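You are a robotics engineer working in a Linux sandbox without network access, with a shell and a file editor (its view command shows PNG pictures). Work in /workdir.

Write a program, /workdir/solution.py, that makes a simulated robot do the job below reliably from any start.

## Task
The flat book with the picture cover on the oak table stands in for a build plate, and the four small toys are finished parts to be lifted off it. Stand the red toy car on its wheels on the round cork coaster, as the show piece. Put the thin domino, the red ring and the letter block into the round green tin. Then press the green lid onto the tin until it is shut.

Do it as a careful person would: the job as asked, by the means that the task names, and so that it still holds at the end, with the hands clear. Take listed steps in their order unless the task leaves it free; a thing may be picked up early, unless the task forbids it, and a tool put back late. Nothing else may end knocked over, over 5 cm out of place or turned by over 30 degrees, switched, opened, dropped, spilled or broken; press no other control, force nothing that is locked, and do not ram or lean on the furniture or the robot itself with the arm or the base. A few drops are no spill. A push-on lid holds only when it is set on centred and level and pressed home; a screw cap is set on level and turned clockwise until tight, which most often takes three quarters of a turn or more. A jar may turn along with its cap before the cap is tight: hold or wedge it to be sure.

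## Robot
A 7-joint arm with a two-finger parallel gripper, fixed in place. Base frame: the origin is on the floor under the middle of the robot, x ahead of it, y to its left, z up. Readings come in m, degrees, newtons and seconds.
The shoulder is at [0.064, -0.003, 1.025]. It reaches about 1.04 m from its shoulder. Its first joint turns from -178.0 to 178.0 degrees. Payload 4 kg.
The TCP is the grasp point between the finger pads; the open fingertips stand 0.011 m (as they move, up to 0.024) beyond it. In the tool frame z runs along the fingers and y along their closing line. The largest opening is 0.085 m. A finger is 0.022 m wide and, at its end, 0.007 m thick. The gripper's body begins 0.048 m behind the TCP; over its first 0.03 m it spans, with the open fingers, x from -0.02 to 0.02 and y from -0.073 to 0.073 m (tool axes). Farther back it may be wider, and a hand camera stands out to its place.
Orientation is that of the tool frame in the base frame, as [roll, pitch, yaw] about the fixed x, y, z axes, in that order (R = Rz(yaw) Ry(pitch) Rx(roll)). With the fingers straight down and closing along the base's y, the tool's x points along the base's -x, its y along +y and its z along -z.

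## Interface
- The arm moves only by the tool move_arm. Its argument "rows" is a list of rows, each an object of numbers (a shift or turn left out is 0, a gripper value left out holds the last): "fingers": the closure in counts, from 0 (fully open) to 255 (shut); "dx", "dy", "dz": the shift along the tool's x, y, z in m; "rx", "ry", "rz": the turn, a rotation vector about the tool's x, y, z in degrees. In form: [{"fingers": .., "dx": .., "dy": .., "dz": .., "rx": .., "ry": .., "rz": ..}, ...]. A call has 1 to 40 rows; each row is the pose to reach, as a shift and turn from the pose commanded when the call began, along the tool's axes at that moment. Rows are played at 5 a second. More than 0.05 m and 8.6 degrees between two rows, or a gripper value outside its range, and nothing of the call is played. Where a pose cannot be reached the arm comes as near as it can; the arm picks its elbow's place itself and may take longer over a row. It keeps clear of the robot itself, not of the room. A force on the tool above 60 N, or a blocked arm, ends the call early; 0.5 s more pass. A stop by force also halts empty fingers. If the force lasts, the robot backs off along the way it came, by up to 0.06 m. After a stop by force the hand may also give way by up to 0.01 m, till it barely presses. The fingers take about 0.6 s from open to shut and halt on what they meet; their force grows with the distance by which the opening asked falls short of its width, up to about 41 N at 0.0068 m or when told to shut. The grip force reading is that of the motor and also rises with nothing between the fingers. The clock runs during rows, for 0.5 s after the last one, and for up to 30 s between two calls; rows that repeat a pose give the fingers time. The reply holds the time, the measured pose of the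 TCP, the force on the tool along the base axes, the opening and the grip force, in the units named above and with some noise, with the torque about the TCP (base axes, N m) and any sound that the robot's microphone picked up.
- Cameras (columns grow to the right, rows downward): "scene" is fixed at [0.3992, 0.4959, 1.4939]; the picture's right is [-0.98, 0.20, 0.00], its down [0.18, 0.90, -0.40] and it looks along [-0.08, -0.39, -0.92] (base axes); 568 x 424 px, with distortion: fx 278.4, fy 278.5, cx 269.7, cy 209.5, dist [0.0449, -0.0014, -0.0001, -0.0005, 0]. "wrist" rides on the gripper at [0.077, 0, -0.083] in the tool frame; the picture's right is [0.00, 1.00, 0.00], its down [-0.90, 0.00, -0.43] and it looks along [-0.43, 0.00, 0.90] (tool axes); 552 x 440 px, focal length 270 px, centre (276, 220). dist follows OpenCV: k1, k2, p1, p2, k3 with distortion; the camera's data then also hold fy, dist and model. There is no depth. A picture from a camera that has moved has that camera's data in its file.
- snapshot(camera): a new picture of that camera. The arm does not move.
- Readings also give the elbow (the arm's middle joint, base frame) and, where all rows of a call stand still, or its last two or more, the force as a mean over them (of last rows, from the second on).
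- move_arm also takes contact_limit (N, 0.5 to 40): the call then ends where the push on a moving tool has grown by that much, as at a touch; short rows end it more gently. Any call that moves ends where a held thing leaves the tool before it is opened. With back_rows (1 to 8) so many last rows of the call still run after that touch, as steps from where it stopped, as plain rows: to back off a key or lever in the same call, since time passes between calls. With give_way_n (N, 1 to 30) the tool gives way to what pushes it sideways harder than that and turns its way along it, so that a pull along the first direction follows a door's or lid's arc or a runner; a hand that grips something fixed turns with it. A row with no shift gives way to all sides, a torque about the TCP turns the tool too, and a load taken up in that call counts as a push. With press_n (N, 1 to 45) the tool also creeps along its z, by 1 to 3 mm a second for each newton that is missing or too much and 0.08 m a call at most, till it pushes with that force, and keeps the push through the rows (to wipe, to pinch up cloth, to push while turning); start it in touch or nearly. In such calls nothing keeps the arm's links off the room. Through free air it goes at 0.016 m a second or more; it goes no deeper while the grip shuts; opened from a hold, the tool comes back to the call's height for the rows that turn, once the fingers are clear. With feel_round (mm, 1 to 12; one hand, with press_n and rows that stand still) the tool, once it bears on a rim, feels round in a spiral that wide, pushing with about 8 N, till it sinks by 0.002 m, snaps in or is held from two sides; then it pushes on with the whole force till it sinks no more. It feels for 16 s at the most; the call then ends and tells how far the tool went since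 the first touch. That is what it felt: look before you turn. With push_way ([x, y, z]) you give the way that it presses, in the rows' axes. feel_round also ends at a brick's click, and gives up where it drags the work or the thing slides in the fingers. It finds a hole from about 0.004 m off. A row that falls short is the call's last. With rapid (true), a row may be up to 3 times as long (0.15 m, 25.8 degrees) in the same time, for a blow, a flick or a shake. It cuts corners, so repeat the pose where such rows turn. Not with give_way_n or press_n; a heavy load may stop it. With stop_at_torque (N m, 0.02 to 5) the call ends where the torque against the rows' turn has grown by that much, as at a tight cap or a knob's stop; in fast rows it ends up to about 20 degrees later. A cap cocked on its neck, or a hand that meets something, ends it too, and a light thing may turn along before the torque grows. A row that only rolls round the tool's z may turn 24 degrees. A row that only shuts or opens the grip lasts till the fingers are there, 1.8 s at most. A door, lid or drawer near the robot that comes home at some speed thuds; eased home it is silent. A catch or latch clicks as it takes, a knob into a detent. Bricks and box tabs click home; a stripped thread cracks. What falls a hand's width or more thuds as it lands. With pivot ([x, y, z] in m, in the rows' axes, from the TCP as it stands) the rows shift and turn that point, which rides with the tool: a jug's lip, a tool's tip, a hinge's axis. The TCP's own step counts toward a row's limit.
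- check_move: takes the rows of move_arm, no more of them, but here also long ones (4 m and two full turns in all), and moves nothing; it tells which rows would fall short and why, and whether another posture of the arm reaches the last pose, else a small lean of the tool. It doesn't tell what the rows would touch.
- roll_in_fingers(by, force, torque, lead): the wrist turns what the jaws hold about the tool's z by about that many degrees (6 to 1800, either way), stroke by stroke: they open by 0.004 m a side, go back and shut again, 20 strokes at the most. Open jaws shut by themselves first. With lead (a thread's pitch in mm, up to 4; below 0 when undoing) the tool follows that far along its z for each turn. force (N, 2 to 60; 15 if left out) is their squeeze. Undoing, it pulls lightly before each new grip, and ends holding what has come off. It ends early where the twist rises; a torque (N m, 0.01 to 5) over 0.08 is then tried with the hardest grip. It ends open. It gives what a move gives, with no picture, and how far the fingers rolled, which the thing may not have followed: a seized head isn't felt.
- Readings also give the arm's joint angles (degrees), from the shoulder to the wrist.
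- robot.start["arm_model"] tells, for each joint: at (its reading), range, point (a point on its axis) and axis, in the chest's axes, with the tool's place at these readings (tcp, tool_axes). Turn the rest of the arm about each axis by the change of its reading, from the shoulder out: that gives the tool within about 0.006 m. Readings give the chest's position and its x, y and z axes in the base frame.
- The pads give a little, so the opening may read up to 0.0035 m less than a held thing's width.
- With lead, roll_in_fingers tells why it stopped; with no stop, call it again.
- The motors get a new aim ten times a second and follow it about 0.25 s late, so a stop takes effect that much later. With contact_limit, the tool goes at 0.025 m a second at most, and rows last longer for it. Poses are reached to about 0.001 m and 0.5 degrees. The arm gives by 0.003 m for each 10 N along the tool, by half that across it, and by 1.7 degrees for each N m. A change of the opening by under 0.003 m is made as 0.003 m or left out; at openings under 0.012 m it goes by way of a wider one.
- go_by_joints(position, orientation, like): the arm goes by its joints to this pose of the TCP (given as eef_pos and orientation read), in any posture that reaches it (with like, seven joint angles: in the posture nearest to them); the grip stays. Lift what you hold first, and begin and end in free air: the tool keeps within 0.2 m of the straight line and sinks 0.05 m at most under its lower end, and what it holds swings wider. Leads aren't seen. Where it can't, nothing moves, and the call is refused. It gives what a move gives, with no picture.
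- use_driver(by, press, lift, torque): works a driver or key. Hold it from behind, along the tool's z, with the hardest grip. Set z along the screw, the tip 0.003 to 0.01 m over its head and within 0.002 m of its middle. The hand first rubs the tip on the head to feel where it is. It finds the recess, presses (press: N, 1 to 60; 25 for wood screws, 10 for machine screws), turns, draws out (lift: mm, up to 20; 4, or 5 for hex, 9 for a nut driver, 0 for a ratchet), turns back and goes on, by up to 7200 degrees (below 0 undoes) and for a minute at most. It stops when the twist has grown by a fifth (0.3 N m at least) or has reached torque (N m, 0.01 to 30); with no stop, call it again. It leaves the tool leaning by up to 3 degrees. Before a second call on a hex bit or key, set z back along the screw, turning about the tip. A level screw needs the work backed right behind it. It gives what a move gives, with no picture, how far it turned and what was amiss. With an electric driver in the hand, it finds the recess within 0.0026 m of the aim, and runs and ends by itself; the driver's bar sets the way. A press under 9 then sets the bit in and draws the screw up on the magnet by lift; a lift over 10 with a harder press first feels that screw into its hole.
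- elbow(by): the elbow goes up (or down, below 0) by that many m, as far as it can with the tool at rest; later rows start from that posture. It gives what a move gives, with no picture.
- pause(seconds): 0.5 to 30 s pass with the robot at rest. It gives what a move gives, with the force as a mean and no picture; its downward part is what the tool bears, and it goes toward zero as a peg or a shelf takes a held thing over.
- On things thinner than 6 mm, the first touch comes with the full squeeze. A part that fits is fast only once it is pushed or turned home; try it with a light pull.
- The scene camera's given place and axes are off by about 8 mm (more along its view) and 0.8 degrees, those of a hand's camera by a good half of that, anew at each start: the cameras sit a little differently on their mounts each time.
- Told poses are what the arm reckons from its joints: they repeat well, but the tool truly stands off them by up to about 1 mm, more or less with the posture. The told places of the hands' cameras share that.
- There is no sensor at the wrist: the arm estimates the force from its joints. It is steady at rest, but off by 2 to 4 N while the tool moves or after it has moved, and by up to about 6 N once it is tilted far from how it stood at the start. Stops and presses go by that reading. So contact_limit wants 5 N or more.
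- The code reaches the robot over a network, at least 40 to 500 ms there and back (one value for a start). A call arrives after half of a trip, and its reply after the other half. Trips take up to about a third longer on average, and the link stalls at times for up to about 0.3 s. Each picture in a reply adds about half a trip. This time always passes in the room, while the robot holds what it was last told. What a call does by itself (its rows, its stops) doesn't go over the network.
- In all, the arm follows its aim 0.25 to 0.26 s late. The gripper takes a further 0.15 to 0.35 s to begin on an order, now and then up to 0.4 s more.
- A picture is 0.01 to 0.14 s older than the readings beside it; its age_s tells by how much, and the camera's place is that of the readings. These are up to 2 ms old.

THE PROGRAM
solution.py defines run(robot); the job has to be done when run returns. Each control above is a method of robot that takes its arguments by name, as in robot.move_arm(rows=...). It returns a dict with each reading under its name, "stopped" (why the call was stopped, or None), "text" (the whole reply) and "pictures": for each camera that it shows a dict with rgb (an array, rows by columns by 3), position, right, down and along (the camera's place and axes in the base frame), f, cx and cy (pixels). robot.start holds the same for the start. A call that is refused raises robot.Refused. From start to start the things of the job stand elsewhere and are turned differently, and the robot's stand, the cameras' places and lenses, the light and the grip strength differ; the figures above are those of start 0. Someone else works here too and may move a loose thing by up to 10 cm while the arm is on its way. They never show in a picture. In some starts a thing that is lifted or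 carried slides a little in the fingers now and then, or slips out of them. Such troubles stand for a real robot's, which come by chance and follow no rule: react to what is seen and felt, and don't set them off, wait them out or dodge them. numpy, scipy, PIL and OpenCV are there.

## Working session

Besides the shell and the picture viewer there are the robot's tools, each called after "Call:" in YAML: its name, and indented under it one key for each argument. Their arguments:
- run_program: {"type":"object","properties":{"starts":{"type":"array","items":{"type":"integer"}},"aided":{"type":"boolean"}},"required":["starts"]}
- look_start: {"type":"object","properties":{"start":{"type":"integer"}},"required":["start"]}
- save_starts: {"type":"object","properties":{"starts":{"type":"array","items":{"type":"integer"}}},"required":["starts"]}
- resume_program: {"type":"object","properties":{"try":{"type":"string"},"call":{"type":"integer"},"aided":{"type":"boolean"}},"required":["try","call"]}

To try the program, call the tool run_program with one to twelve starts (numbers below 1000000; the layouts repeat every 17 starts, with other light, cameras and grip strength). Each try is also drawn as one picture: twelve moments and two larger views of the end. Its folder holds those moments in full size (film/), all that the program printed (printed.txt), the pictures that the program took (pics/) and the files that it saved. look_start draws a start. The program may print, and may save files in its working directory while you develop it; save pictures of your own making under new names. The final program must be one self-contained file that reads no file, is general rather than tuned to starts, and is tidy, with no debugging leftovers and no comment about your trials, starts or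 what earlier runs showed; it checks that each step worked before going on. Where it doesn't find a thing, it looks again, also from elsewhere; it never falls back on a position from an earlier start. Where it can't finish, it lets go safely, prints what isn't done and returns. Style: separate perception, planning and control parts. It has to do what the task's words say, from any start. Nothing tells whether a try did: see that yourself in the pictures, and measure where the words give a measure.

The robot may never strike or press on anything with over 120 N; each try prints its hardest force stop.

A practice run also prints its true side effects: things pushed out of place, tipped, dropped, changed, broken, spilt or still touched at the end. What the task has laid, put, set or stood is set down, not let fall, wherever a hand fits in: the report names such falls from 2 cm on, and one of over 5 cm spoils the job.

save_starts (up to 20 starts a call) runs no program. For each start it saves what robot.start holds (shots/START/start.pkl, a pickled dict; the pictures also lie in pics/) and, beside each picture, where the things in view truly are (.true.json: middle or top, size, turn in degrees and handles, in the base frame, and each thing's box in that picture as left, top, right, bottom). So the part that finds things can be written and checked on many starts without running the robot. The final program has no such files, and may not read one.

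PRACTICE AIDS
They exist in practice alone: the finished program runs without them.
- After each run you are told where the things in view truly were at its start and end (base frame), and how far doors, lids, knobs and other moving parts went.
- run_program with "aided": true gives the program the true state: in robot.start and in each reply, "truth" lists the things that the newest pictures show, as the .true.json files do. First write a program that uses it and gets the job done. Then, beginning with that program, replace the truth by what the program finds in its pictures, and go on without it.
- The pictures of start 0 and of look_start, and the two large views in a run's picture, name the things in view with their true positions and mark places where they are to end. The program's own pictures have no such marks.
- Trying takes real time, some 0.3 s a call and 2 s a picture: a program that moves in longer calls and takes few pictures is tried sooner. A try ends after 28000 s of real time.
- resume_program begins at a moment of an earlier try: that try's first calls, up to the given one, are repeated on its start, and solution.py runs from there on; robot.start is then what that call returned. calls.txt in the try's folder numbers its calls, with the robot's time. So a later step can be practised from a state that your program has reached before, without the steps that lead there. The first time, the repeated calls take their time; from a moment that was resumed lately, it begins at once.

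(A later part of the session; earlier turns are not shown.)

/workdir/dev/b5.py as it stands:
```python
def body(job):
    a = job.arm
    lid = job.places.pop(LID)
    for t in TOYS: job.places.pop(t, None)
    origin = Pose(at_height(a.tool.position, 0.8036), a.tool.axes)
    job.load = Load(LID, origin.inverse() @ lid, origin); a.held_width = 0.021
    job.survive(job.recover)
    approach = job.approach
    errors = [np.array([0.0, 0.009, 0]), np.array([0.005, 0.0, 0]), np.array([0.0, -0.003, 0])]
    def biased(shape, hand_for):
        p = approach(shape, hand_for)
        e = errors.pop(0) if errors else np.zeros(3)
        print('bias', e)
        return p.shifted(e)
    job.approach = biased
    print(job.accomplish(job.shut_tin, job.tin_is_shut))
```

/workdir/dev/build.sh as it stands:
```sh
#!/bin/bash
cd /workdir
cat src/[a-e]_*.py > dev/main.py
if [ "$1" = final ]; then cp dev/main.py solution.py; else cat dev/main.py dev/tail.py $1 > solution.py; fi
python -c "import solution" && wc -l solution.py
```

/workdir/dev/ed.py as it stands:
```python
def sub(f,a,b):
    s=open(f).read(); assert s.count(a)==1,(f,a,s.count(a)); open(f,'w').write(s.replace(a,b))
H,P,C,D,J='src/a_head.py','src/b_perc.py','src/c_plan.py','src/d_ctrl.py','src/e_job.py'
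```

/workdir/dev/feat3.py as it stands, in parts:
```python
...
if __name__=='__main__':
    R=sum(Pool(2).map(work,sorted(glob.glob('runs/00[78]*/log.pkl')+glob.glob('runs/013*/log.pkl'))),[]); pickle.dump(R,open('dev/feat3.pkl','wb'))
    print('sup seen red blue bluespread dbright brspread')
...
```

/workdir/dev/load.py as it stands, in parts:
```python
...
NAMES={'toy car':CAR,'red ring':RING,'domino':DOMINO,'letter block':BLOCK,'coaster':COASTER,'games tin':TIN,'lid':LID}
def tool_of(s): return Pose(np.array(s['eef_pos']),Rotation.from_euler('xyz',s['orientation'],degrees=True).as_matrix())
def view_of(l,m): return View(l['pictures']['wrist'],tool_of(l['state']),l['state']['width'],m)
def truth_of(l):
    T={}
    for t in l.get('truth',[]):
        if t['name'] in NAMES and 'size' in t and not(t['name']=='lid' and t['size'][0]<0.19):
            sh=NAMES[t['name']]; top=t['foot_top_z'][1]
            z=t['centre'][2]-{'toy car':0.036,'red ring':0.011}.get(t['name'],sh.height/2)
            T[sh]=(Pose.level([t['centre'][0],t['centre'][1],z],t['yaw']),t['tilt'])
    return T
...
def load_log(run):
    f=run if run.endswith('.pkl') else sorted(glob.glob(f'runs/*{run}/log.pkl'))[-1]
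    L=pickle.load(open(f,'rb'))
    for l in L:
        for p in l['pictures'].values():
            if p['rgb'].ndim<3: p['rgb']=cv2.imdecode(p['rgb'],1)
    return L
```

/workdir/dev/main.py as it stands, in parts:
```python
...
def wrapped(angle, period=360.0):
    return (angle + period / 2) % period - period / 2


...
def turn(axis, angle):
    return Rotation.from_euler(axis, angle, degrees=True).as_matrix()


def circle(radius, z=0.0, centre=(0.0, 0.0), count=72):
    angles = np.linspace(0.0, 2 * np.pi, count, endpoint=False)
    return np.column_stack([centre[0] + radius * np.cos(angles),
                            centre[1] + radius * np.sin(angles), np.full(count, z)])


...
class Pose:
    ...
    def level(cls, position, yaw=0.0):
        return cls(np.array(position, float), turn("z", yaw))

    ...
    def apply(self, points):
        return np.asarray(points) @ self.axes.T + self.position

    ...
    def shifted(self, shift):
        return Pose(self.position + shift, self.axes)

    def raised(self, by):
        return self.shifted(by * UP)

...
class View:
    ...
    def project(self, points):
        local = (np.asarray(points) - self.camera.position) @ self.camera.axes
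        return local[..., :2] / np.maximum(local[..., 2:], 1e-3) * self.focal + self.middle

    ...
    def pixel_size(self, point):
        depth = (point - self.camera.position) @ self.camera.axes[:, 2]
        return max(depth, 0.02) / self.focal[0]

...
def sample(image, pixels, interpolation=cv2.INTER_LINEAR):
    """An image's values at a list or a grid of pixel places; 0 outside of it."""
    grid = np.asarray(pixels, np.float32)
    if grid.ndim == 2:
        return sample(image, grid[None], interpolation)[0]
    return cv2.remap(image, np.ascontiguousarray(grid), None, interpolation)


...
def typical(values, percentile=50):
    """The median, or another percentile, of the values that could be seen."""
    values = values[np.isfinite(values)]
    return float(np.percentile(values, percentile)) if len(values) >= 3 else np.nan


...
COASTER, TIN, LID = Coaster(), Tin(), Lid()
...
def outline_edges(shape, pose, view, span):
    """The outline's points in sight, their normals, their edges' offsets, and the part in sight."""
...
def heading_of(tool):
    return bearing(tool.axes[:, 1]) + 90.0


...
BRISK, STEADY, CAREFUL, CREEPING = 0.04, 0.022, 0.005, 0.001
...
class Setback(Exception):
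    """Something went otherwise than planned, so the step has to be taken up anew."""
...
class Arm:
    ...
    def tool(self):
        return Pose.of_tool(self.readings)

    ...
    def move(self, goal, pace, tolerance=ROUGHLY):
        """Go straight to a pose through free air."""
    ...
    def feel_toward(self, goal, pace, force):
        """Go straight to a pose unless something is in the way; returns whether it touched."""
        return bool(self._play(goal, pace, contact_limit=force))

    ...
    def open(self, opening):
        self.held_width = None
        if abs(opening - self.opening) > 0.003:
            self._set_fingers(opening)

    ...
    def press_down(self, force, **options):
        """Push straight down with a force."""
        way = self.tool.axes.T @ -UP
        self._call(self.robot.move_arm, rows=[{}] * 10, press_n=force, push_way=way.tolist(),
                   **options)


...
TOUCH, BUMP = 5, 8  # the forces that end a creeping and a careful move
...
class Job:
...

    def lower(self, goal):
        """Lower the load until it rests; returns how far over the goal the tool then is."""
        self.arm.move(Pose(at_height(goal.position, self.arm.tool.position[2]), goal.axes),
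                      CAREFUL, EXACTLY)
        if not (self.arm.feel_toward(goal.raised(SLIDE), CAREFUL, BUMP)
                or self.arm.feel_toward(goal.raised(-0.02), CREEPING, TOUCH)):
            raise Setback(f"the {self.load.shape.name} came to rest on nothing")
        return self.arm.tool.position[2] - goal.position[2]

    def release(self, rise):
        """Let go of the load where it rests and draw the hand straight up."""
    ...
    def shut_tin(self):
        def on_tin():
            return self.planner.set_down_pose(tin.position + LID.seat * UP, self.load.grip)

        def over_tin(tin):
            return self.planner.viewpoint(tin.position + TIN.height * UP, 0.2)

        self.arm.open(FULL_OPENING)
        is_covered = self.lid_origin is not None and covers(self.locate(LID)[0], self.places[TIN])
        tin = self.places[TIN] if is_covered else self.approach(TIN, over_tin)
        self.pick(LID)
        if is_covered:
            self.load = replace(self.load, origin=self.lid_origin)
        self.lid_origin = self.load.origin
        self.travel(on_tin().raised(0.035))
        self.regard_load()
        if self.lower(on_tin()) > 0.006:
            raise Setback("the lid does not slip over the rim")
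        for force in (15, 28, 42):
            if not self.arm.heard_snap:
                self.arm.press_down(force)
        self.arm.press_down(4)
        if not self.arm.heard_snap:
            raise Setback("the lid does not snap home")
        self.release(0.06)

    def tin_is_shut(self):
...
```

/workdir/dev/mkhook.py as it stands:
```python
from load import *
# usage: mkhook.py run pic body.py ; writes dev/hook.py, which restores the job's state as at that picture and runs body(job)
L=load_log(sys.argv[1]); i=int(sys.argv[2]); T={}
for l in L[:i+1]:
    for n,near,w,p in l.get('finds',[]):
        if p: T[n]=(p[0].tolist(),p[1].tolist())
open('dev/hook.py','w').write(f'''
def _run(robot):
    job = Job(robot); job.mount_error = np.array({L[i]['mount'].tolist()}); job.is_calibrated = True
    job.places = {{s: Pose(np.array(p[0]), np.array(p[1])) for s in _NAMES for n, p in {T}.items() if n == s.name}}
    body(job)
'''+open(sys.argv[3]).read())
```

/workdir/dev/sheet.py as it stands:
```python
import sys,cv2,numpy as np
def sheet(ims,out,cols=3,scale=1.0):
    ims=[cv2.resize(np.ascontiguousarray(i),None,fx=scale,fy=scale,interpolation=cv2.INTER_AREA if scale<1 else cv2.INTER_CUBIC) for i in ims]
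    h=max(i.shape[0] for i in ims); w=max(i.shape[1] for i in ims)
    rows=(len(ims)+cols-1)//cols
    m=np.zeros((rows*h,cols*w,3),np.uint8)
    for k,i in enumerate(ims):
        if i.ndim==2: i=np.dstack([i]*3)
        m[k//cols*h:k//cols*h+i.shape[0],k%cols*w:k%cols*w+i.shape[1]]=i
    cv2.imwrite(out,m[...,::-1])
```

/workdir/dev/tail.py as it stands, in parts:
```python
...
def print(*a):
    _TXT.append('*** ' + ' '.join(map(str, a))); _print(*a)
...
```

```bash
cd /workdir && cat > dev/t7.py <<'EOF'
from load import *
ims=[]
for run in ('008_start14','008_start20'):
    L=load_log(run)
    l=[l for l in L if l['tag']=='shut_tin>approach:tin'][-1]
    v=view_of(l,l['mount']); p=Pose(*l['finds'][0][3])
    im=cv2.resize(v.rgb,None,fx=3,fy=3,interpolation=cv2.INTER_CUBIC)
    pts,nrm,off,_=outline_edges(TIN,p,v,4)
    px=v.project(p.apply(pts))
    for a,n,o in zip(px[::3],nrm[::3],off[::3]):
        cv2.circle(im,tuple(((a+0.5)*3-0.5).round().astype(int)),1,(0,255,255),-1)
        if np.isfinite(o): cv2.circle(im,tuple(((a+n*o+0.5)*3-0.5).round().astype(int)),1,(255,0,0),-1)
    ims.append(im[200:1150,350:1300])
sheet(ims,'dev/v.png',2)
EOF
python dev/t7.py
```

```text
(no output)
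```

View /workdir/dev/v.png

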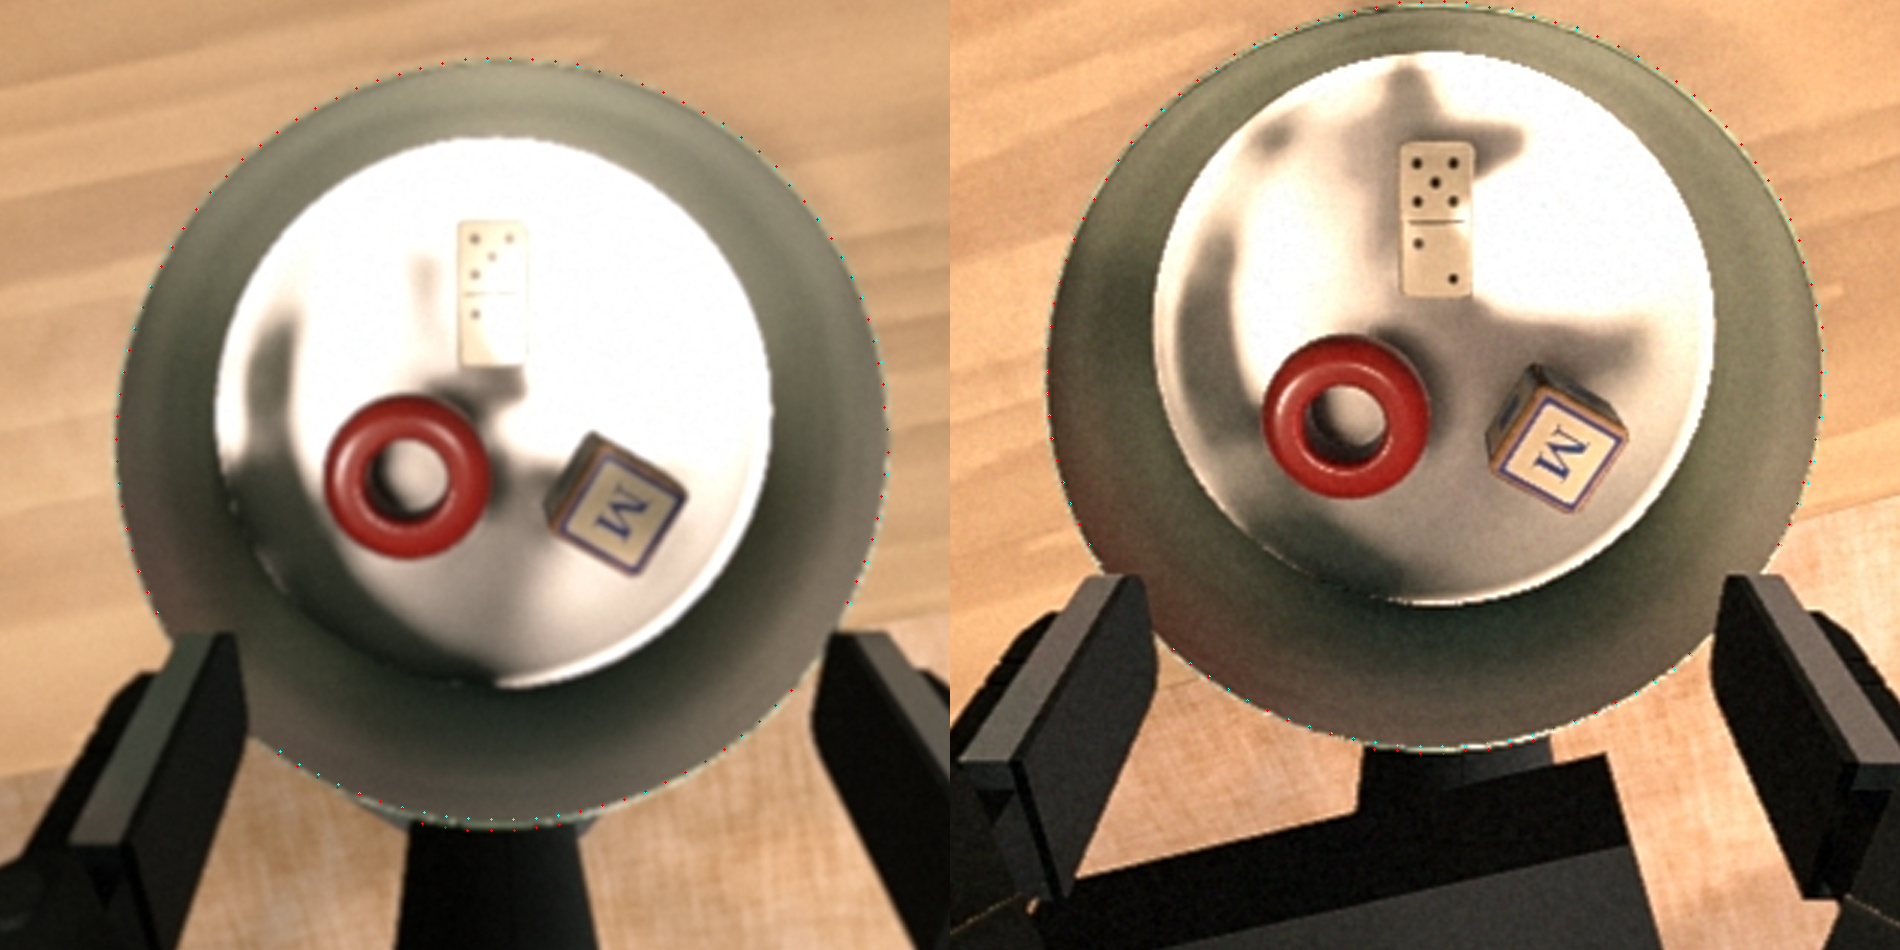

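```bash
cd /workdir && cat > dev/t8.py <<'EOF'
from load import *
from collections import defaultdict
E=defaultdict(list)
for f in sorted(glob.glob('runs/00[78]*/log.pkl')):
    L=load_log(f)
    for l in L:
        T=truth_of(l)
        for n,near,w,p in l.get('finds',[]):
            sh=[s for s in NAMES.values() if s.name==n][0]
            if p and sh in T and 'survey' not in l['tag']:
                t=tool_of(l['state']); e=turn('z',-heading_of(t))@(p[0]-T[sh][0].position)*1000
                if np.linalg.norm(e)<12: E[n,re.sub(r':\w+','',l['tag'])].append(np.r_[e,t.tilt])
for k in sorted(E):
    a=np.array(E[k])
    if len(a)>4: print(k,len(a),a.mean(0).round(1),a.std(0).round(1))
EOF
python dev/t8.py
```

```text
('coaster', 'car_is_standing>locate') 10 [ 0.9  0.3 -0.  26. ] [0.4 0.4 0.  2. ]
('coaster', 'car_is_standing>locate>look_from') 25 [ 0.4  0.  -0.  24.6] [0.7 0.8 0.  2. ]
('coaster', 'stand_car>approach') 21 [-0.3  0.1 -0.  34.1] [0.7 0.8 0.  9.1]
('coaster', 'stand_car>approach>locate>look_from') 6 [-0.8 -2.  -0.  25. ] [0.2 0.1 0.  0.2]
('domino', 'is_stowed>locate') 6 [ 0.7 -0.1 -2.  30. ] [1.2 0.7 2.7 7.1]
('domino', 'is_stowed>locate>look_from') 25 [ 0.8 -0.6 -3.1 28.6] [0.8 1.  2.9 6.4]
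('domino', 'stow>pick>has_moved') 30 [ 1.5 -0.3 -0.   0.2] [0.8 0.9 1.1 0.1]
('domino', 'stow>pick>measure') 34 [ 0.5 -0.4 -1.2  0.2] [0.7 0.8 0.9 0.1]
('domino', 'stow>pick>measure>locate') 8 [ 0.4  0.1 -3.4 23.2] [0.5 0.5 1.6 4.9]
('domino', 'stow>pick>measure>locate>look_from') 26 [ 0.4 -0.5 -3.7 24.4] [0.7 1.  1.5 2.8]
('letter block', 'is_stowed>locate>look_from') 8 [ 0.4 -0.1 -0.1 10. ] [0.7 0.4 1.8 7. ]
('letter block', 'stow>pick>has_moved') 16 [-0.3  0.  -1.   0.2] [0.5 0.5 0.7 0.2]
('letter block', 'stow>pick>measure') 16 [-0.1  0.1 -1.1  0.2] [0.5 0.5 0.7 0.1]
('letter block', 'stow>pick>measure>locate') 5 [ 0.7  0.5 -1.7 24.8] [0.5 0.3 0.2 0.1]
('letter block', 'stow>pick>measure>locate>look_from') 11 [ 0.3  0.  -1.8 24.9] [0.5 0.5 0.9 0.2]
('lid', 'shut_tin>pick>has_moved') 18 [-0.6  0.   0.2  1.6] [0.5 0.5 0.8 2. ]
('lid', 'shut_tin>pick>measure') 18 [-0.4  0.   0.   1.5] [0.5 0.6 0.8 1.8]
('lid', 'shut_tin>pick>measure>locate') 5 [ 0.5  0.4 -0.7 24.9] [0.3 0.5 0.3 0.2]
('lid', 'shut_tin>pick>measure>locate>look_from') 13 [ 0.  -0.2 -0.8 25. ] [0.5 0.7 1.  0.2]
('lid', 'tin_is_shut>locate>look_from') 10 [-0.5 -0.1 -1.8  6.5] [0.6 0.6 1.  5.4]
('red ring', 'is_stowed>locate') 5 [ 0.2  0.3 -3.7 25.1] [0.5 0.5 0.5 0.2]
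('red ring', 'is_stowed>locate>look_from') 12 [-0.2  0.2 -3.  17.9] [1.  0.7 1.7 6.8]
('red ring', 'stow>pick>has_moved') 17 [ 0.8 -0.3 -0.2  0.2] [0.6 0.4 0.6 0.1]
('red ring', 'stow>pick>measure') 19 [-0.2 -0.3 -0.8  0.2] [1.2 1.3 0.7 0.1]
('red ring', 'stow>pick>measure>locate') 5 [ 0.6  0.1 -1.2 24.9] [0.5 0.2 0.4 0.1]
('red ring', 'stow>pick>measure>locate>look_from') 14 [ 0.3 -0.3 -1.3 25. ] [0.4 0.4 0.6 0.2]
('tin', 'is_stowed>locate') 16 [ 0.8  0.3  0.5 26.9] [0.7 0.6 0.1 5. ]
('tin', 'is_stowed>locate>look_from') 48 [ 0.9 -0.4  0.5 17.6] [0.7 1.1 0.1 9.5]
('tin', 'shut_tin>approach') 18 [ 0.9 -0.1  0.5 14.5] [0.6 0.6 0.  8.1]
('tin', 'stow>approach') 45 [0.5 0.  0.4 0.2] [0.8 0.7 0.1 0.1]
('tin', 'stow>approach>locate>look_from') 79 [ 1.4 -0.7  0.4 16.2] [0.4 1.4 0.  4.5]
('toy car', 'car_is_standing>locate') 16 [ 0.4 -0.1 -2.1 25.7] [0.7 0.7 2.  1.6]
('toy car', 'car_is_standing>locate>look_from') 25 [-0.  -0.4 -1.5 24.4] [0.8 0.8 1.6 3. ]
('toy car', 'stand_car>pick>has_moved') 27 [ 0.3 -0.4 -1.9 30.8] [0.7 0.5 0.8 8. ]
('toy car', 'stand_car>pick>measure') 27 [ 0.  -0.3 -1.6 30.7] [1.  0.5 1.2 8. ]
('toy car', 'stand_car>pick>measure>locate') 12 [ 0.7 -0.3 -3.6 25.1] [0.4 0.5 1.3 0.1]
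('toy car', 'stand_car>pick>measure>locate>look_from') 15 [ 0.3 -0.3 -3.3 19.6] [0.5 0.8 2.3 6.7]
```

```bash
cd /workdir && python - <<'EOF'
import sys; sys.path.insert(0,'dev')
from ed import *
sub(J,'''        if self.lower(on_tin()) > 0.006:
            raise Setback("the lid does not slip over the rim")
        for force in (15, 28, 42):
            if not self.arm.heard_snap:
                self.arm.press_down(force)
        self.arm.press_down(4)
        if not self.arm.heard_snap:
            raise Setback("the lid does not snap home")
        self.release(0.06)
''','''        self.seat_lid(on_tin())
        self.press_lid()
        self.release(0.06)

    def seat_lid(self, seated):
        """Lower the lid over the rim. Where it lands on the rim, try a little to each side."""
        for offset in (np.zeros(3), *-circle(0.003, count=6)):
            if self.lower(seated.shifted(offset)) < 0.006:
                return
            self.arm.move(self.arm.tool.raised(0.007), CAREFUL)
        raise Setback("the lid does not slip over the rim")

    def press_lid(self):
        """Press harder and harder until the lid snaps home, then ease off."""
        for force in (15, 28, 42):
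            if not self.arm.heard_snap:
                self.arm.press_down(force)
        self.arm.press_down(4)
        if not self.arm.heard_snap:
            raise Setback("the lid does not snap home")
''')
EOF
sed -i 's/errors = .*/errors = [np.array([0.0, 0.012, 0]), np.array([0.0, -0.004, 0])]/' dev/b5.py
python dev/mkhook.py 008_start12 30 dev/b5.py && dev/build.sh dev/hook.py
```

```text
1501 solution.py
```

Call:
resume_program:
  try: "008_start12"
  call: 125
  aided: true

```text
start 12: the program ran to its end; ended at 380 s after 112 calls; force stops 0; side effects: none; picture: runs/019_start12/film.png
truly, at the start (base frame, m): toy car middle [0.48, 0.275, 0.811], turned 90.0 degrees; coaster middle [0.433, 0.513, 0.763], turned -41.0 degrees; red ring middle [0.575, 0.36, 0.786], turned 90.0 degrees; games tin middle [0.505, -0.072, 0.802], turned -53.0 degrees; letter block middle [0.575, 0.24, 0.792], turned 90.0 degrees; domino middle [0.48, 0.385, 0.779], turned 90.0 degrees; rear axle of the toy car middle [0.48, 0.239, 0.791], turned to -0.0 degrees (shut 0.0, open 360.0); front axle of the toy car middle [0.48, 0.311, 0.791], turned to -0.0 degrees (shut 0.0, open 360.0); book middle [0.53, 0.31, 0.767], turned 90.0 degrees; lid middle [0.77, 0.11, 0.777], turned 90.0 degrees
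truly, at the end (base frame, m): toy car middle [0.435, 0.514, 0.802], turned 54.0 degrees; coaster middle [0.433, 0.513, 0.763], turned -41.0 degrees; games tin middle [0.505, -0.073, 0.802], turned -54.0 degrees; lid middle [0.505, -0.073, 0.848], turned 70.0 degrees; teaspoon middle [0.74, -0.09, 0.767], turned 170.0 degrees; right table drawer middle [0.56, -0.05, 0.65], slid to 0.0 (shut 0.0, open 0.33); mug middle [0.75, -0.21, 0.807], turned -120.0 degrees; mug middle [0.75, -0.37, 0.807], turned -70.0 degrees; book middle [0.53, 0.31, 0.767], turned 90.0 degrees
truly, parts that move: rear axle of the toy car turns from 0 (shut) to 360 (open) degrees: -0 at the start, -0 to -0 on the way, -0 at the end; front axle of the toy car turns from 0 (shut) to 360 (open) degrees: -0 at the start, -0 to -0 on the way, -0 at the end; right table drawer slides from 0 (shut) to 330 (open) mm: 0 at the start, 0 to 0 on the way, 0 at the end
bias [0.    0.012 0.   ]
Setback: the lid does not slip over the rim.
bias [ 0.    -0.004  0.   ]
True
```

```bash
cd /workdir && grep -E 'seat_lid|press_n|\*\*\*|heard|find tin' runs/019_start12/log.txt | cut -c1-160
```

```text
   find tin [0.5064, -0.0728, 0.7602] yaw -0.3 tilt 0.0 err [1.4, -0.8, 0.7] tyaw -53.0 ttilt 0 (0.1s)
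*** bias [0.    0.012 0.   ]
 258.1 shut_tin>seat_lid>lower n5 contact_limit=8 p=[0.5063, -0.0604, 0.8897] h=-7.7 t=4.6 F=[-1.0, 2.0, 0.4] w=0.02 
 259.9 shut_tin>seat_lid>lower n35 contact_limit=5 p=[0.5062, -0.0612, 0.8885] h=-7.7 t=4.7 F=[-0.3, 1.5, -0.1] w=0.02 ["stopped in row 6: the force on the tool
 261.1 shut_tin>seat_lid n3  p=[0.5062, -0.061, 0.8953] h=-7.6 t=4.5 F=[-0.2, 1.6, -2.3] w=0.02 
 262.0 shut_tin>seat_lid>lower n2  p=[0.5031, -0.0596, 0.8951] h=-7.6 t=4.5 F=[0.8, 1.2, -1.9] w=0.02 
 263.2 shut_tin>seat_lid>lower n3 contact_limit=8 p=[0.5032, -0.0606, 0.8896] h=-8.2 t=4.5 F=[0.4, 1.3, -1.2] w=0.02 
 264.8 shut_tin>seat_lid>lower n35 contact_limit=5 p=[0.5037, -0.0606, 0.8885] h=-8.2 t=4.5 F=[0.5, 2.3, 0.3] w=0.02 ["stopped in row 5: the force on the tool c
 265.9 shut_tin>seat_lid n3  p=[0.5031, -0.0602, 0.8953] h=-8.2 t=4.4 F=[-1.2, 0.9, -2.4] w=0.02 
 266.9 shut_tin>seat_lid>lower n2  p=[0.5047, -0.0636, 0.8951] h=-7.7 t=4.5 F=[-1.4, 2.3, -1.1] w=0.02 
 268.1 shut_tin>seat_lid>lower n3 contact_limit=8 p=[0.5041, -0.0619, 0.8903] h=-7.7 t=4.5 F=[0.8, 3.0, -0.9] w=0.02 
 269.6 shut_tin>seat_lid>lower n36 contact_limit=5 p=[0.5044, -0.0621, 0.8885] h=-7.7 t=4.5 F=[0.5, 2.8, 1.1] w=0.02 ["stopped in row 5: the force on the tool c
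 270.8 shut_tin>seat_lid n3  p=[0.5044, -0.0622, 0.8956] h=-7.7 t=4.5 F=[0.8, 0.3, -1.8] w=0.02 
 271.8 shut_tin>seat_lid>lower n2  p=[0.5073, -0.0627, 0.8947] h=-7.7 t=4.4 F=[-0.8, 1.3, -2.1] w=0.02 
 272.7 shut_tin>seat_lid>lower n2 contact_limit=8 p=[0.5074, -0.0627, 0.8905] h=-7.7 t=4.4 F=[-0.2, 1.0, -0.1] w=0.02 
 274.4 shut_tin>seat_lid>lower n36 contact_limit=5 p=[0.5078, -0.0628, 0.8881] h=-7.7 t=4.4 F=[-0.9, 0.8, 0.9] w=0.02 ["stopped in row 6: the force on the tool 
 275.6 shut_tin>seat_lid n3  p=[0.5077, -0.0625, 0.895] h=-7.7 t=4.1 F=[0.1, 0.5, -1.5] w=0.02 
 276.5 shut_tin>seat_lid>lower n2  p=[0.5088, -0.0604, 0.8946] h=-7.7 t=4.4 F=[-0.3, 0.2, -0.9] w=0.02 
 277.4 shut_tin>seat_lid>lower n2 contact_limit=8 p=[0.5088, -0.0607, 0.8904] h=-7.7 t=4.5 F=[-0.1, 1.4, -0.8] w=0.02 
 279.1 shut_tin>seat_lid>lower n36 contact_limit=5 p=[0.5098, -0.0601, 0.8886] h=-7.7 t=4.5 F=[-0.5, 1.3, 1.1] w=0.02 ["stopped in row 5: the force on the tool 
 280.2 shut_tin>seat_lid n3  p=[0.5095, -0.0604, 0.8958] h=-7.7 t=4.5 F=[-1.1, 1.5, -1.9] w=0.02 
 281.2 shut_tin>seat_lid>lower n2  p=[0.507, -0.0572, 0.8956] h=-7.7 t=4.5 F=[-0.4, 0.4, -2.3] w=0.02 
 282.3 shut_tin>seat_lid>lower n3 contact_limit=8 p=[0.5078, -0.0576, 0.8896] h=-7.7 t=4.3 F=[-0.5, 0.4, 0.3] w=0.02 
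 284.1 shut_tin>seat_lid>lower n35 contact_limit=5 p=[0.5082, -0.0579, 0.8881] h=-7.7 t=4.4 F=[-0.9, 1.7, 2.2] w=0.02 ["stopped in row 5: the force on the tool 
 285.2 shut_tin>seat_lid n3  p=[0.5081, -0.058, 0.8954] h=-7.7 t=4.4 F=[-1.0, 2.1, -3.4] w=0.02 
 286.2 shut_tin>seat_lid>lower n2  p=[0.504, -0.0569, 0.895] h=-7.7 t=4.5 F=[0.5, 0.7, -0.9] w=0.02 
 287.4 shut_tin>seat_lid>lower n3 contact_limit=8 p=[0.5042, -0.0584, 0.8899] h=-7.7 t=4.1 F=[0.3, 0.7, -1.0] w=0.02 
 289.2 shut_tin>seat_lid>lower n36 contact_limit=5 p=[0.505, -0.0585, 0.8884] h=-7.7 t=4.2 F=[-1.0, 0.8, -1.1] w=0.02 ["stopped in row 6: the force on the tool 
 290.4 shut_tin>seat_lid n3  p=[0.5049, -0.0584, 0.8951] h=-7.7 t=4.1 F=[-0.4, 1.3, -1.2] w=0.02 
*** Setback: the lid does not slip over the rim.
   find tin [0.5066, -0.0729, 0.7602] yaw -0.5 tilt 0.0 err [1.6, -0.9, 0.7] tyaw -53.0 ttilt 0 (0.1s)
*** bias [ 0.    -0.004  0.   ]
 334.6 shut_tin>seat_lid>lower n5 contact_limit=8 p=[0.5059, -0.0768, 0.8901] h=-9.6 t=4.3 F=[-0.6, 0.7, -0.8] w=0.0209 
 336.4 shut_tin>seat_lid>lower n36 contact_limit=5 p=[0.5066, -0.0768, 0.888] h=-9.6 t=4.3 F=[0.0, 0.3, -2.4] w=0.0209 ["stopped in row 6: the force on the tool
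 337.6 shut_tin>seat_lid n3  p=[0.5064, -0.0768, 0.8952] h=-9.6 t=4.3 F=[-0.2, 1.3, -1.4] w=0.0209 
 338.5 shut_tin>seat_lid>lower n2  p=[0.5036, -0.0756, 0.8949] h=-10.1 t=4.6 F=[1.0, 0.8, -1.9] w=0.0209 
 339.5 shut_tin>seat_lid>lower n2 contact_limit=8 p=[0.5029, -0.0756, 0.8897] h=-9.6 t=4.6 F=[0.1, 0.9, -1.3] w=0.0209 
 341.2 shut_tin>seat_lid>lower n35 contact_limit=5 p=[0.5038, -0.0753, 0.887] h=-9.6 t=4.0 F=[0.6, 0.4, 0.0] w=0.0209 ["stopped in row 6: the force on the tool 
 342.4 shut_tin>seat_lid n3  p=[0.5031, -0.076, 0.8943] h=-9.6 t=4.1 F=[-0.1, 1.3, -3.0] w=0.0209 
 343.3 shut_tin>seat_lid>lower n2  p=[0.5049, -0.0783, 0.8939] h=-9.6 t=4.3 F=[-0.3, 1.7, -1.8] w=0.0209 
 344.3 shut_tin>seat_lid>lower n2 contact_limit=8 p=[0.5049, -0.0784, 0.8904] h=-9.6 t=4.7 F=[-0.1, 1.4, -1.4] w=0.0209 
 346.6 shut_tin>seat_lid>lower n36 contact_limit=5 p=[0.5051, -0.0783, 0.8843] h=-10.0 t=4.5 F=[0.6, 2.1, 1.8] w=0.0209 ["stopped in row 9: the force on the too
 347.8 shut_tin>seat_lid n3  p=[0.5046, -0.0782, 0.8912] h=-10.1 t=4.6 F=[1.0, 0.9, -2.7] w=0.0209 
 348.7 shut_tin>seat_lid>lower n2  p=[0.5073, -0.0789, 0.8911] h=-9.6 t=4.5 F=[-1.2, 0.3, -2.4] w=0.0209 
 349.7 shut_tin>seat_lid>lower n2 contact_limit=8 p=[0.5082, -0.0784, 0.8905] h=-9.6 t=4.5 F=[-1.3, 0.2, -1.2] w=0.0209 
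 351.4 shut_tin>seat_lid>lower n36 contact_limit=5 p=[0.5082, -0.0785, 0.8858] h=-9.6 t=4.4 F=[0.9, 0.9, 1.0] w=0.0209 ["stopped in row 6: the force on the tool
 352.6 shut_tin>seat_lid n3  p=[0.5077, -0.0784, 0.8923] h=-9.6 t=4.6 F=[0.6, 1.0, -2.4] w=0.0209 
 353.5 shut_tin>seat_lid>lower n2  p=[0.5101, -0.0761, 0.8926] h=-9.6 t=4.1 F=[-0.4, 1.6, -2.2] w=0.0209 
 354.5 shut_tin>seat_lid>lower n2 contact_limit=8 p=[0.5088, -0.0757, 0.8898] h=-10.1 t=4.5 F=[-0.6, 0.7, -1.6] w=0.0209 
 356.6 shut_tin>seat_lid>lower n35 contact_limit=5 p=[0.5087, -0.0758, 0.8841] h=-10.1 t=4.0 F=[-0.6, 1.7, 0.7] w=0.0209 ["stopped in row 8: the force on the to
 357.8 shut_tin>seat_lid n3  p=[0.5095, -0.0755, 0.8921] h=-10.1 t=4.5 F=[-1.8, 1.1, -2.2] w=0.0209 
 358.8 shut_tin>seat_lid>lower n2  p=[0.5077, -0.0741, 0.8916] h=-9.6 t=4.0 F=[-0.4, -0.1, -1.0] w=0.0209 
 359.7 shut_tin>seat_lid>lower n2 contact_limit=8 p=[0.5074, -0.0731, 0.8904] h=-9.6 t=4.7 F=[-1.0, 0.5, -2.1] w=0.0209 
 362.5 shut_tin>seat_lid>lower n36 contact_limit=5 p=[0.5069, -0.0736, 0.8823] h=-9.6 t=4.7 F=[-0.3, 1.5, -1.2] w=0.0209 ["stopped in row 11: the force on the t
 363.7 shut_tin>seat_lid n3  p=[0.5073, -0.0728, 0.8893] h=-9.6 t=4.7 F=[-1.6, 0.8, -2.3] w=0.0209 
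 364.6 shut_tin>seat_lid>lower n2  p=[0.5059, -0.0732, 0.889] h=-10.1 t=4.5 F=[-0.2, 1.9, -1.2] w=0.0209 
 365.6 shut_tin>seat_lid>lower n2 contact_limit=8 p=[0.5043, -0.0734, 0.8901] h=-9.6 t=4.1 F=[2.7, 1.7, -1.8] w=0.0209 
 368.9 shut_tin>seat_lid>lower n36 contact_limit=5 p=[0.5039, -0.0728, 0.8791] h=-9.6 t=4.2 F=[-0.4, 2.5, -0.3] w=0.0209 ["stopped in row 14: the force on the t
 371.5 shut_tin>press_lid n10 press_n=15 p=[0.504, -0.0717, 0.8748] h=-9.4 t=4.4 F=[-6.2, 5.1, 14.2] w=0.0209 ['mean force: [-5.16, 4.81, 11.32]', 'heard: snap'
 374.1 shut_tin>press_lid n10 press_n=4 p=[0.5044, -0.0723, 0.8748] h=-9.5 t=4.3 F=[-0.7, 3.7, 2.4] w=0.0209 ['mean force: [-1.22, 4.02, 3.34]']
*** True
```

```bash
cd /workdir && python - <<'EOF'
import sys; sys.path.insert(0,'dev')
from ed import *
sub(J,'''            if self.lower(seated.shifted(offset)) < 0.006:
                return
            self.arm.move(self.arm.tool.raised(0.007), CAREFUL)
''','''            if self.lower(seated.shifted(offset), BUMP) < 0.007:
                return
            self.arm.move(self.arm.tool.raised(0.012), CAREFUL)
''')
sub(J,'''    def lower(self, goal):''','''    def lower(self, goal, force=TOUCH):''')
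sub(J,'''self.arm.feel_toward(goal.raised(-0.02), CREEPING, TOUCH)):''','''self.arm.feel_toward(goal.raised(-0.02), CREEPING, force)):''')
EOF
sed -i 's/errors = .*/errors = [np.array([0.0, -0.004, 0])]/' dev/b5.py
python dev/mkhook.py 008_start12 30 dev/b5.py && dev/build.sh dev/hook.py
```

```text
1501 solution.py
```

Call:
resume_program:
  try: "008_start12"
  call: 125
  aided: true

```text
start 12: the program ran to its end; ended at 385 s after 106 calls; force stops 0; side effects: none; picture: runs/020_start12/film.png
truly, at the start (base frame, m): toy car middle [0.48, 0.275, 0.811], turned 90.0 degrees; coaster middle [0.433, 0.513, 0.763], turned -41.0 degrees; red ring middle [0.575, 0.36, 0.786], turned 90.0 degrees; games tin middle [0.505, -0.072, 0.802], turned -53.0 degrees; letter block middle [0.575, 0.24, 0.792], turned 90.0 degrees; domino middle [0.48, 0.385, 0.779], turned 90.0 degrees; rear axle of the toy car middle [0.48, 0.239, 0.791], turned to -0.0 degrees (shut 0.0, open 360.0); front axle of the toy car middle [0.48, 0.311, 0.791], turned to -0.0 degrees (shut 0.0, open 360.0); book middle [0.53, 0.31, 0.767], turned 90.0 degrees; lid middle [0.77, 0.11, 0.777], turned 90.0 degrees
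truly, at the end (base frame, m): toy car middle [0.435, 0.514, 0.802], turned 54.0 degrees; coaster middle [0.433, 0.513, 0.763], turned -41.0 degrees; games tin middle [0.507, -0.072, 0.802], turned -53.0 degrees; lid middle [0.507, -0.072, 0.848], turned 72.0 degrees; teaspoon middle [0.74, -0.09, 0.767], turned 170.0 degrees; right table drawer middle [0.56, -0.05, 0.65], slid to 0.0 (shut 0.0, open 0.33); mug middle [0.75, -0.21, 0.807], turned -120.0 degrees; mug middle [0.75, -0.37, 0.807], turned -70.0 degrees; book middle [0.53, 0.31, 0.767], turned 90.0 degrees
truly, parts that move: rear axle of the toy car turns from 0 (shut) to 360 (open) degrees: -0 at the start, -0 to -0 on the way, -0 at the end; front axle of the toy car turns from 0 (shut) to 360 (open) degrees: -0 at the start, -0 to -0 on the way, -0 at the end; right table drawer slides from 0 (shut) to 330 (open) mm: 0 at the start, 0 to 0 on the way, 0 at the end
bias [ 0.    -0.004  0.   ]
Setback: the lid does not snap home.
bias [0. 0. 0.]
Setback: the thing slipped out of the fingers.
bias [0. 0. 0.]
True
```

```bash
cd /workdir && grep -E 'seat_lid|press_n|\*\*\*|heard|find tin' runs/020_start12/log.txt | cut -c1-160; dev/build.sh
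```

```text
   find tin [0.5066, -0.073, 0.7602] yaw -1.6 tilt 0.0 err [1.6, -1.0, 0.7] tyaw -53.0 ttilt 0 (0.1s)
*** bias [ 0.    -0.004  0.   ]
 258.3 shut_tin>seat_lid>lower n2  p=[0.5065, -0.0768, 0.9091] h=-9.6 t=4.4 F=[0.0, 0.6, -1.3] w=0.02 
 259.8 shut_tin>seat_lid>lower n5 contact_limit=8 p=[0.5064, -0.0759, 0.8908] h=-10.1 t=4.8 F=[-0.9, 0.1, -0.9] w=0.02 
 262.7 shut_tin>seat_lid>lower n36 contact_limit=8 p=[0.5058, -0.0767, 0.8857] h=-10.1 t=4.9 F=[-1.3, 1.3, -1.6] w=0.02 ["stopped in row 12: the force on the to
 264.1 shut_tin>seat_lid n4  p=[0.5063, -0.0761, 0.8968] h=-10.1 t=4.8 F=[0.5, 1.3, -1.8] w=0.02 
 265.0 shut_tin>seat_lid>lower n2  p=[0.5034, -0.0765, 0.897] h=-9.5 t=4.4 F=[0.6, 1.2, -0.7] w=0.02 
 266.2 shut_tin>seat_lid>lower n3 contact_limit=8 p=[0.5029, -0.0764, 0.8904] h=-9.6 t=4.8 F=[-0.3, 2.0, -0.6] w=0.02 
 269.2 shut_tin>seat_lid>lower n36 contact_limit=8 p=[0.503, -0.0771, 0.884] h=-9.9 t=4.8 F=[-0.7, 1.7, 0.3] w=0.02 ["stopped in row 12: the force on the tool c
 270.5 shut_tin>seat_lid n4  p=[0.5032, -0.0767, 0.896] h=-9.9 t=5.0 F=[-0.9, 0.8, -2.5] w=0.02 
 271.5 shut_tin>seat_lid>lower n2  p=[0.5047, -0.0792, 0.8957] h=-9.9 t=4.3 F=[-0.3, 1.3, -2.6] w=0.02 
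 272.6 shut_tin>seat_lid>lower n3 contact_limit=8 p=[0.5048, -0.0796, 0.8898] h=-9.8 t=4.5 F=[-0.1, 0.7, 0.0] w=0.02 
 275.5 shut_tin>seat_lid>lower n35 contact_limit=8 p=[0.5055, -0.0791, 0.8844] h=-9.7 t=4.4 F=[-1.8, 1.6, 1.9] w=0.02 ["stopped in row 12: the force on the tool
 276.9 shut_tin>seat_lid n4  p=[0.5047, -0.0791, 0.8962] h=-9.7 t=4.5 F=[0.1, 1.6, -2.5] w=0.02 
 277.9 shut_tin>seat_lid>lower n2  p=[0.508, -0.0791, 0.8957] h=-9.7 t=4.5 F=[-1.3, 1.6, -1.7] w=0.02 
 279.0 shut_tin>seat_lid>lower n3 contact_limit=8 p=[0.5072, -0.0794, 0.8908] h=-9.7 t=4.5 F=[-0.4, 0.9, -1.0] w=0.02 
 281.7 shut_tin>seat_lid>lower n36 contact_limit=8 p=[0.508, -0.0792, 0.8854] h=-10.0 t=4.2 F=[-0.8, 1.8, 0.4] w=0.02 ["stopped in row 11: the force on the tool
 283.1 shut_tin>seat_lid n4  p=[0.508, -0.0787, 0.897] h=-10.0 t=4.9 F=[-1.4, 0.2, -2.5] w=0.02 
 284.0 shut_tin>seat_lid>lower n2  p=[0.5092, -0.0772, 0.8976] h=-10.0 t=4.5 F=[-1.0, 0.7, -2.2] w=0.02 
 285.2 shut_tin>seat_lid>lower n3 contact_limit=8 p=[0.509, -0.0766, 0.8898] h=-9.6 t=4.7 F=[-1.4, 1.8, -1.6] w=0.02 
 287.8 shut_tin>seat_lid>lower n35 contact_limit=8 p=[0.5096, -0.0762, 0.8851] h=-9.5 t=4.4 F=[-0.2, 0.3, 0.2] w=0.0203 ["stopped in row 10: the force on the to
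 289.1 shut_tin>seat_lid n4  p=[0.509, -0.0758, 0.8972] h=-9.5 t=4.4 F=[0.6, 0.5, -2.2] w=0.0203 
 290.1 shut_tin>seat_lid>lower n2  p=[0.5073, -0.0743, 0.8967] h=-9.9 t=4.9 F=[0.2, 0.9, -1.9] w=0.0203 
 291.2 shut_tin>seat_lid>lower n3 contact_limit=8 p=[0.5083, -0.0739, 0.8901] h=-10.0 t=4.7 F=[0.2, 0.8, 0.4] w=0.0203 
 294.6 shut_tin>seat_lid>lower n35 contact_limit=8 p=[0.507, -0.0737, 0.8813] h=-9.7 t=4.3 F=[-1.0, 1.0, 1.5] w=0.0203 ["stopped in row 14: the force on the too
 297.1 shut_tin>press_lid n10 press_n=15 p=[0.5072, -0.0737, 0.8812] h=-9.7 t=4.3 F=[-5.5, 1.1, 13.8] w=0.0203 ['mean force: [-5.44, 1.07, 12.94]']
 299.7 shut_tin>press_lid n10 press_n=28 p=[0.5075, -0.0738, 0.8812] h=-9.7 t=4.4 F=[-9.0, 1.6, 25.3] w=0.0203 ['mean force: [-9.13, 1.73, 25.75]']
 302.2 shut_tin>press_lid n10 press_n=42 p=[0.5078, -0.0737, 0.881] h=-9.4 t=4.9 F=[-11.8, 2.5, 40.5] w=0.0209 ['mean force: [-11.55, 2.55, 39.61]']
 304.8 shut_tin>press_lid n10 press_n=4 p=[0.5079, -0.0734, 0.8811] h=-9.7 t=4.4 F=[-1.8, 0.9, 3.8] w=0.0209 ['mean force: [-2.6, 1.05, 6.68]']
*** Setback: the lid does not snap home.
   find tin [0.5072, -0.0732, 0.7602] yaw 0.6 tilt 0.0 err [1.2, -1.2, 0.7] tyaw -53.0 ttilt 0 (0.1s)
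*** bias [0. 0. 0.]
*** Setback: the thing slipped out of the fingers.
   find tin [0.5072, -0.0731, 0.7602] yaw 1.1 tilt 0.0 err [1.2, -1.1, 0.7] tyaw -53.0 ttilt 0 (0.1s)
*** bias [0. 0. 0.]
 371.8 shut_tin>seat_lid>lower n2  p=[0.5081, -0.0715, 0.9108] h=-9.3 t=5.5 F=[-0.3, 0.6, -1.3] w=0.0209 
 373.3 shut_tin>seat_lid>lower n5 contact_limit=8 p=[0.5079, -0.0716, 0.8908] h=-9.4 t=5.9 F=[-0.5, 0.5, 0.3] w=0.0209 
 377.5 shut_tin>seat_lid>lower n35 contact_limit=8 p=[0.5067, -0.071, 0.8768] h=-9.4 t=5.9 F=[-1.0, 1.6, -1.4] w=0.0209 ['heard: snap', "stopped in row 18: the 
 380.0 shut_tin>press_lid n10 press_n=4 p=[0.5075, -0.0714, 0.8767] h=-9.4 t=5.9 F=[-1.2, 1.8, 3.3] w=0.0209 ['mean force: [-1.92, 1.93, 2.88]']
*** True
1480 solution.py
```

```bash
cd /workdir && python - <<'EOF'
import json,glob
for f in glob.glob('start0/pics/000_scene.true.json')+sorted(glob.glob('shots/*/pics/*scene.true.json'))[:2]:
    J=json.load(open(f))
    for t in (J if isinstance(J,list) else J.get('things',J)):
        if isinstance(t,dict) and t.get('name') in('lid','games tin'): print(t)
EOF
cat > dev/t9.py <<'EOF'
from load import *
from collections import defaultdict
D=[]
for f in sorted(glob.glob('runs/00[78]*/log.pkl')):
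    for l in load_log(f):
        T=truth_of(l); tag=re.sub(r':\w+','',l['tag']).replace('>look_from','')
        sh=TIN if tag=='shut_tin>approach' else LID if tag.startswith(('shut_tin>pick','shut_tin>regard','tin_is_shut')) else None
        if sh in T and T[sh][1]<=1: D.append((tag,sh.name,l,T[sh][0].position))
pickle.dump(D,open('dev/lidtin.pkl','wb'))
E=defaultdict(list)
for tag,n,l,p in D:
    sh=TIN if n=='tin' else LID; v=view_of(l,l['mount']); pose=Pose.level(p,heading_of(tool_of(l['state'])))
    pts,nrm,off,_=outline_edges(sh,pose,v,5)
    a=np.degrees(np.arctan2(pts[:,1],pts[:,0])); mm=off*np.array([v.pixel_size(q) for q in pose.apply(pts)])*1000
    E[tag].append([typical(mm[abs(wrapped(a-c))<15]) for c in range(0,360,30)])
for k,a in E.items(): print(f'{k:36s}',len(a),np.nanmean(a,0).round(1))
EOF
python dev/t9.py 2>&1 | grep -v Warn
```

```text
{'name': 'games tin', 'centre': [0.417, -0.192, 0.802], 'size': [0.196, 0.196, 0.085], 'yaw': 161.0, 'tilt': 0, 'foot_top_z': [0.76, 0.845], 'box': [187, 69, 253, 137]}
{'name': 'games tin', 'centre': [0.405, -0.222, 0.802], 'size': [0.196, 0.196, 0.085], 'yaw': -120.0, 'tilt': 0, 'foot_top_z': [0.76, 0.845], 'box': [351, 175, 409, 222]}
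  for k,a in E.items(): print(f'{k:36s}',len(a),np.nanmean(a,0).round(1))
shut_tin>approach                    23 [ 2.2  0.7  0.7  0.  -0.   0.3  1.6  0.6  0.7  0.9  1.3  1.9]
shut_tin>pick>measure>locate         18 [-0.3 -0.2 -0.3 -0.5 -0.4 -0.4 -0.5 -0.6 -0.5 -0.6 -0.4 -0.4]
shut_tin>pick>measure                18 [-0.5 -0.4 -0.3  0.1  0.1 -0.2 -0.3 -0.3 -0.3 -0.2 -0.4 -0.6]
shut_tin>pick>has_moved              18 [-0.4 -0.3  0.1  0.1  0.2  nan -0.5  nan -0.5  0.1  0.1 -0.3]
shut_tin>regard_load                 11 [-0.7 -0.7 -0.2  0.1  0.1  nan -2.6  nan  0.3  0.3  0.1 -0.5]
tin_is_shut>locate                   14 [-0.6 -0.6 -0.5 -0.5 -0.5 -0.5  1.4 -0.2 -0.6 -0.7 -0.6 -0.6]
```

```bash
cd /workdir && cat > dev/t10.py <<'EOF'
from load import *
D=[d for d in pickle.load(open('dev/lidtin.pkl','rb')) if d[1]=='tin']
ims=[]
for tag,n,l,p in D[:18:2]:
    v=view_of(l,l['mount']); t=tool_of(l['state']); pose=Pose.level(p,heading_of(t))
    A,R=np.meshgrid(np.radians(np.linspace(-180,180,1500)),np.linspace(0.104,0.088,96))
    P=pose.apply(np.dstack([R*np.cos(A),R*np.sin(A),R*0+0.0855]))
    im=sample(v.rgb,v.project(P),cv2.INTER_CUBIC)
    for r in (0.095,0.098):
        im[int((0.104-r)/0.016*95),::12]=(0,255,255)
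    cv2.putText(im,f'lean {t.tilt:.0f}',(5,16),0,0.5,(255,255,0),1)
    ims.append(im)
cv2.imwrite('dev/v.png',np.vstack(ims)[...,::-1])
EOF
python dev/t10.py
```

```text
(no output)
```

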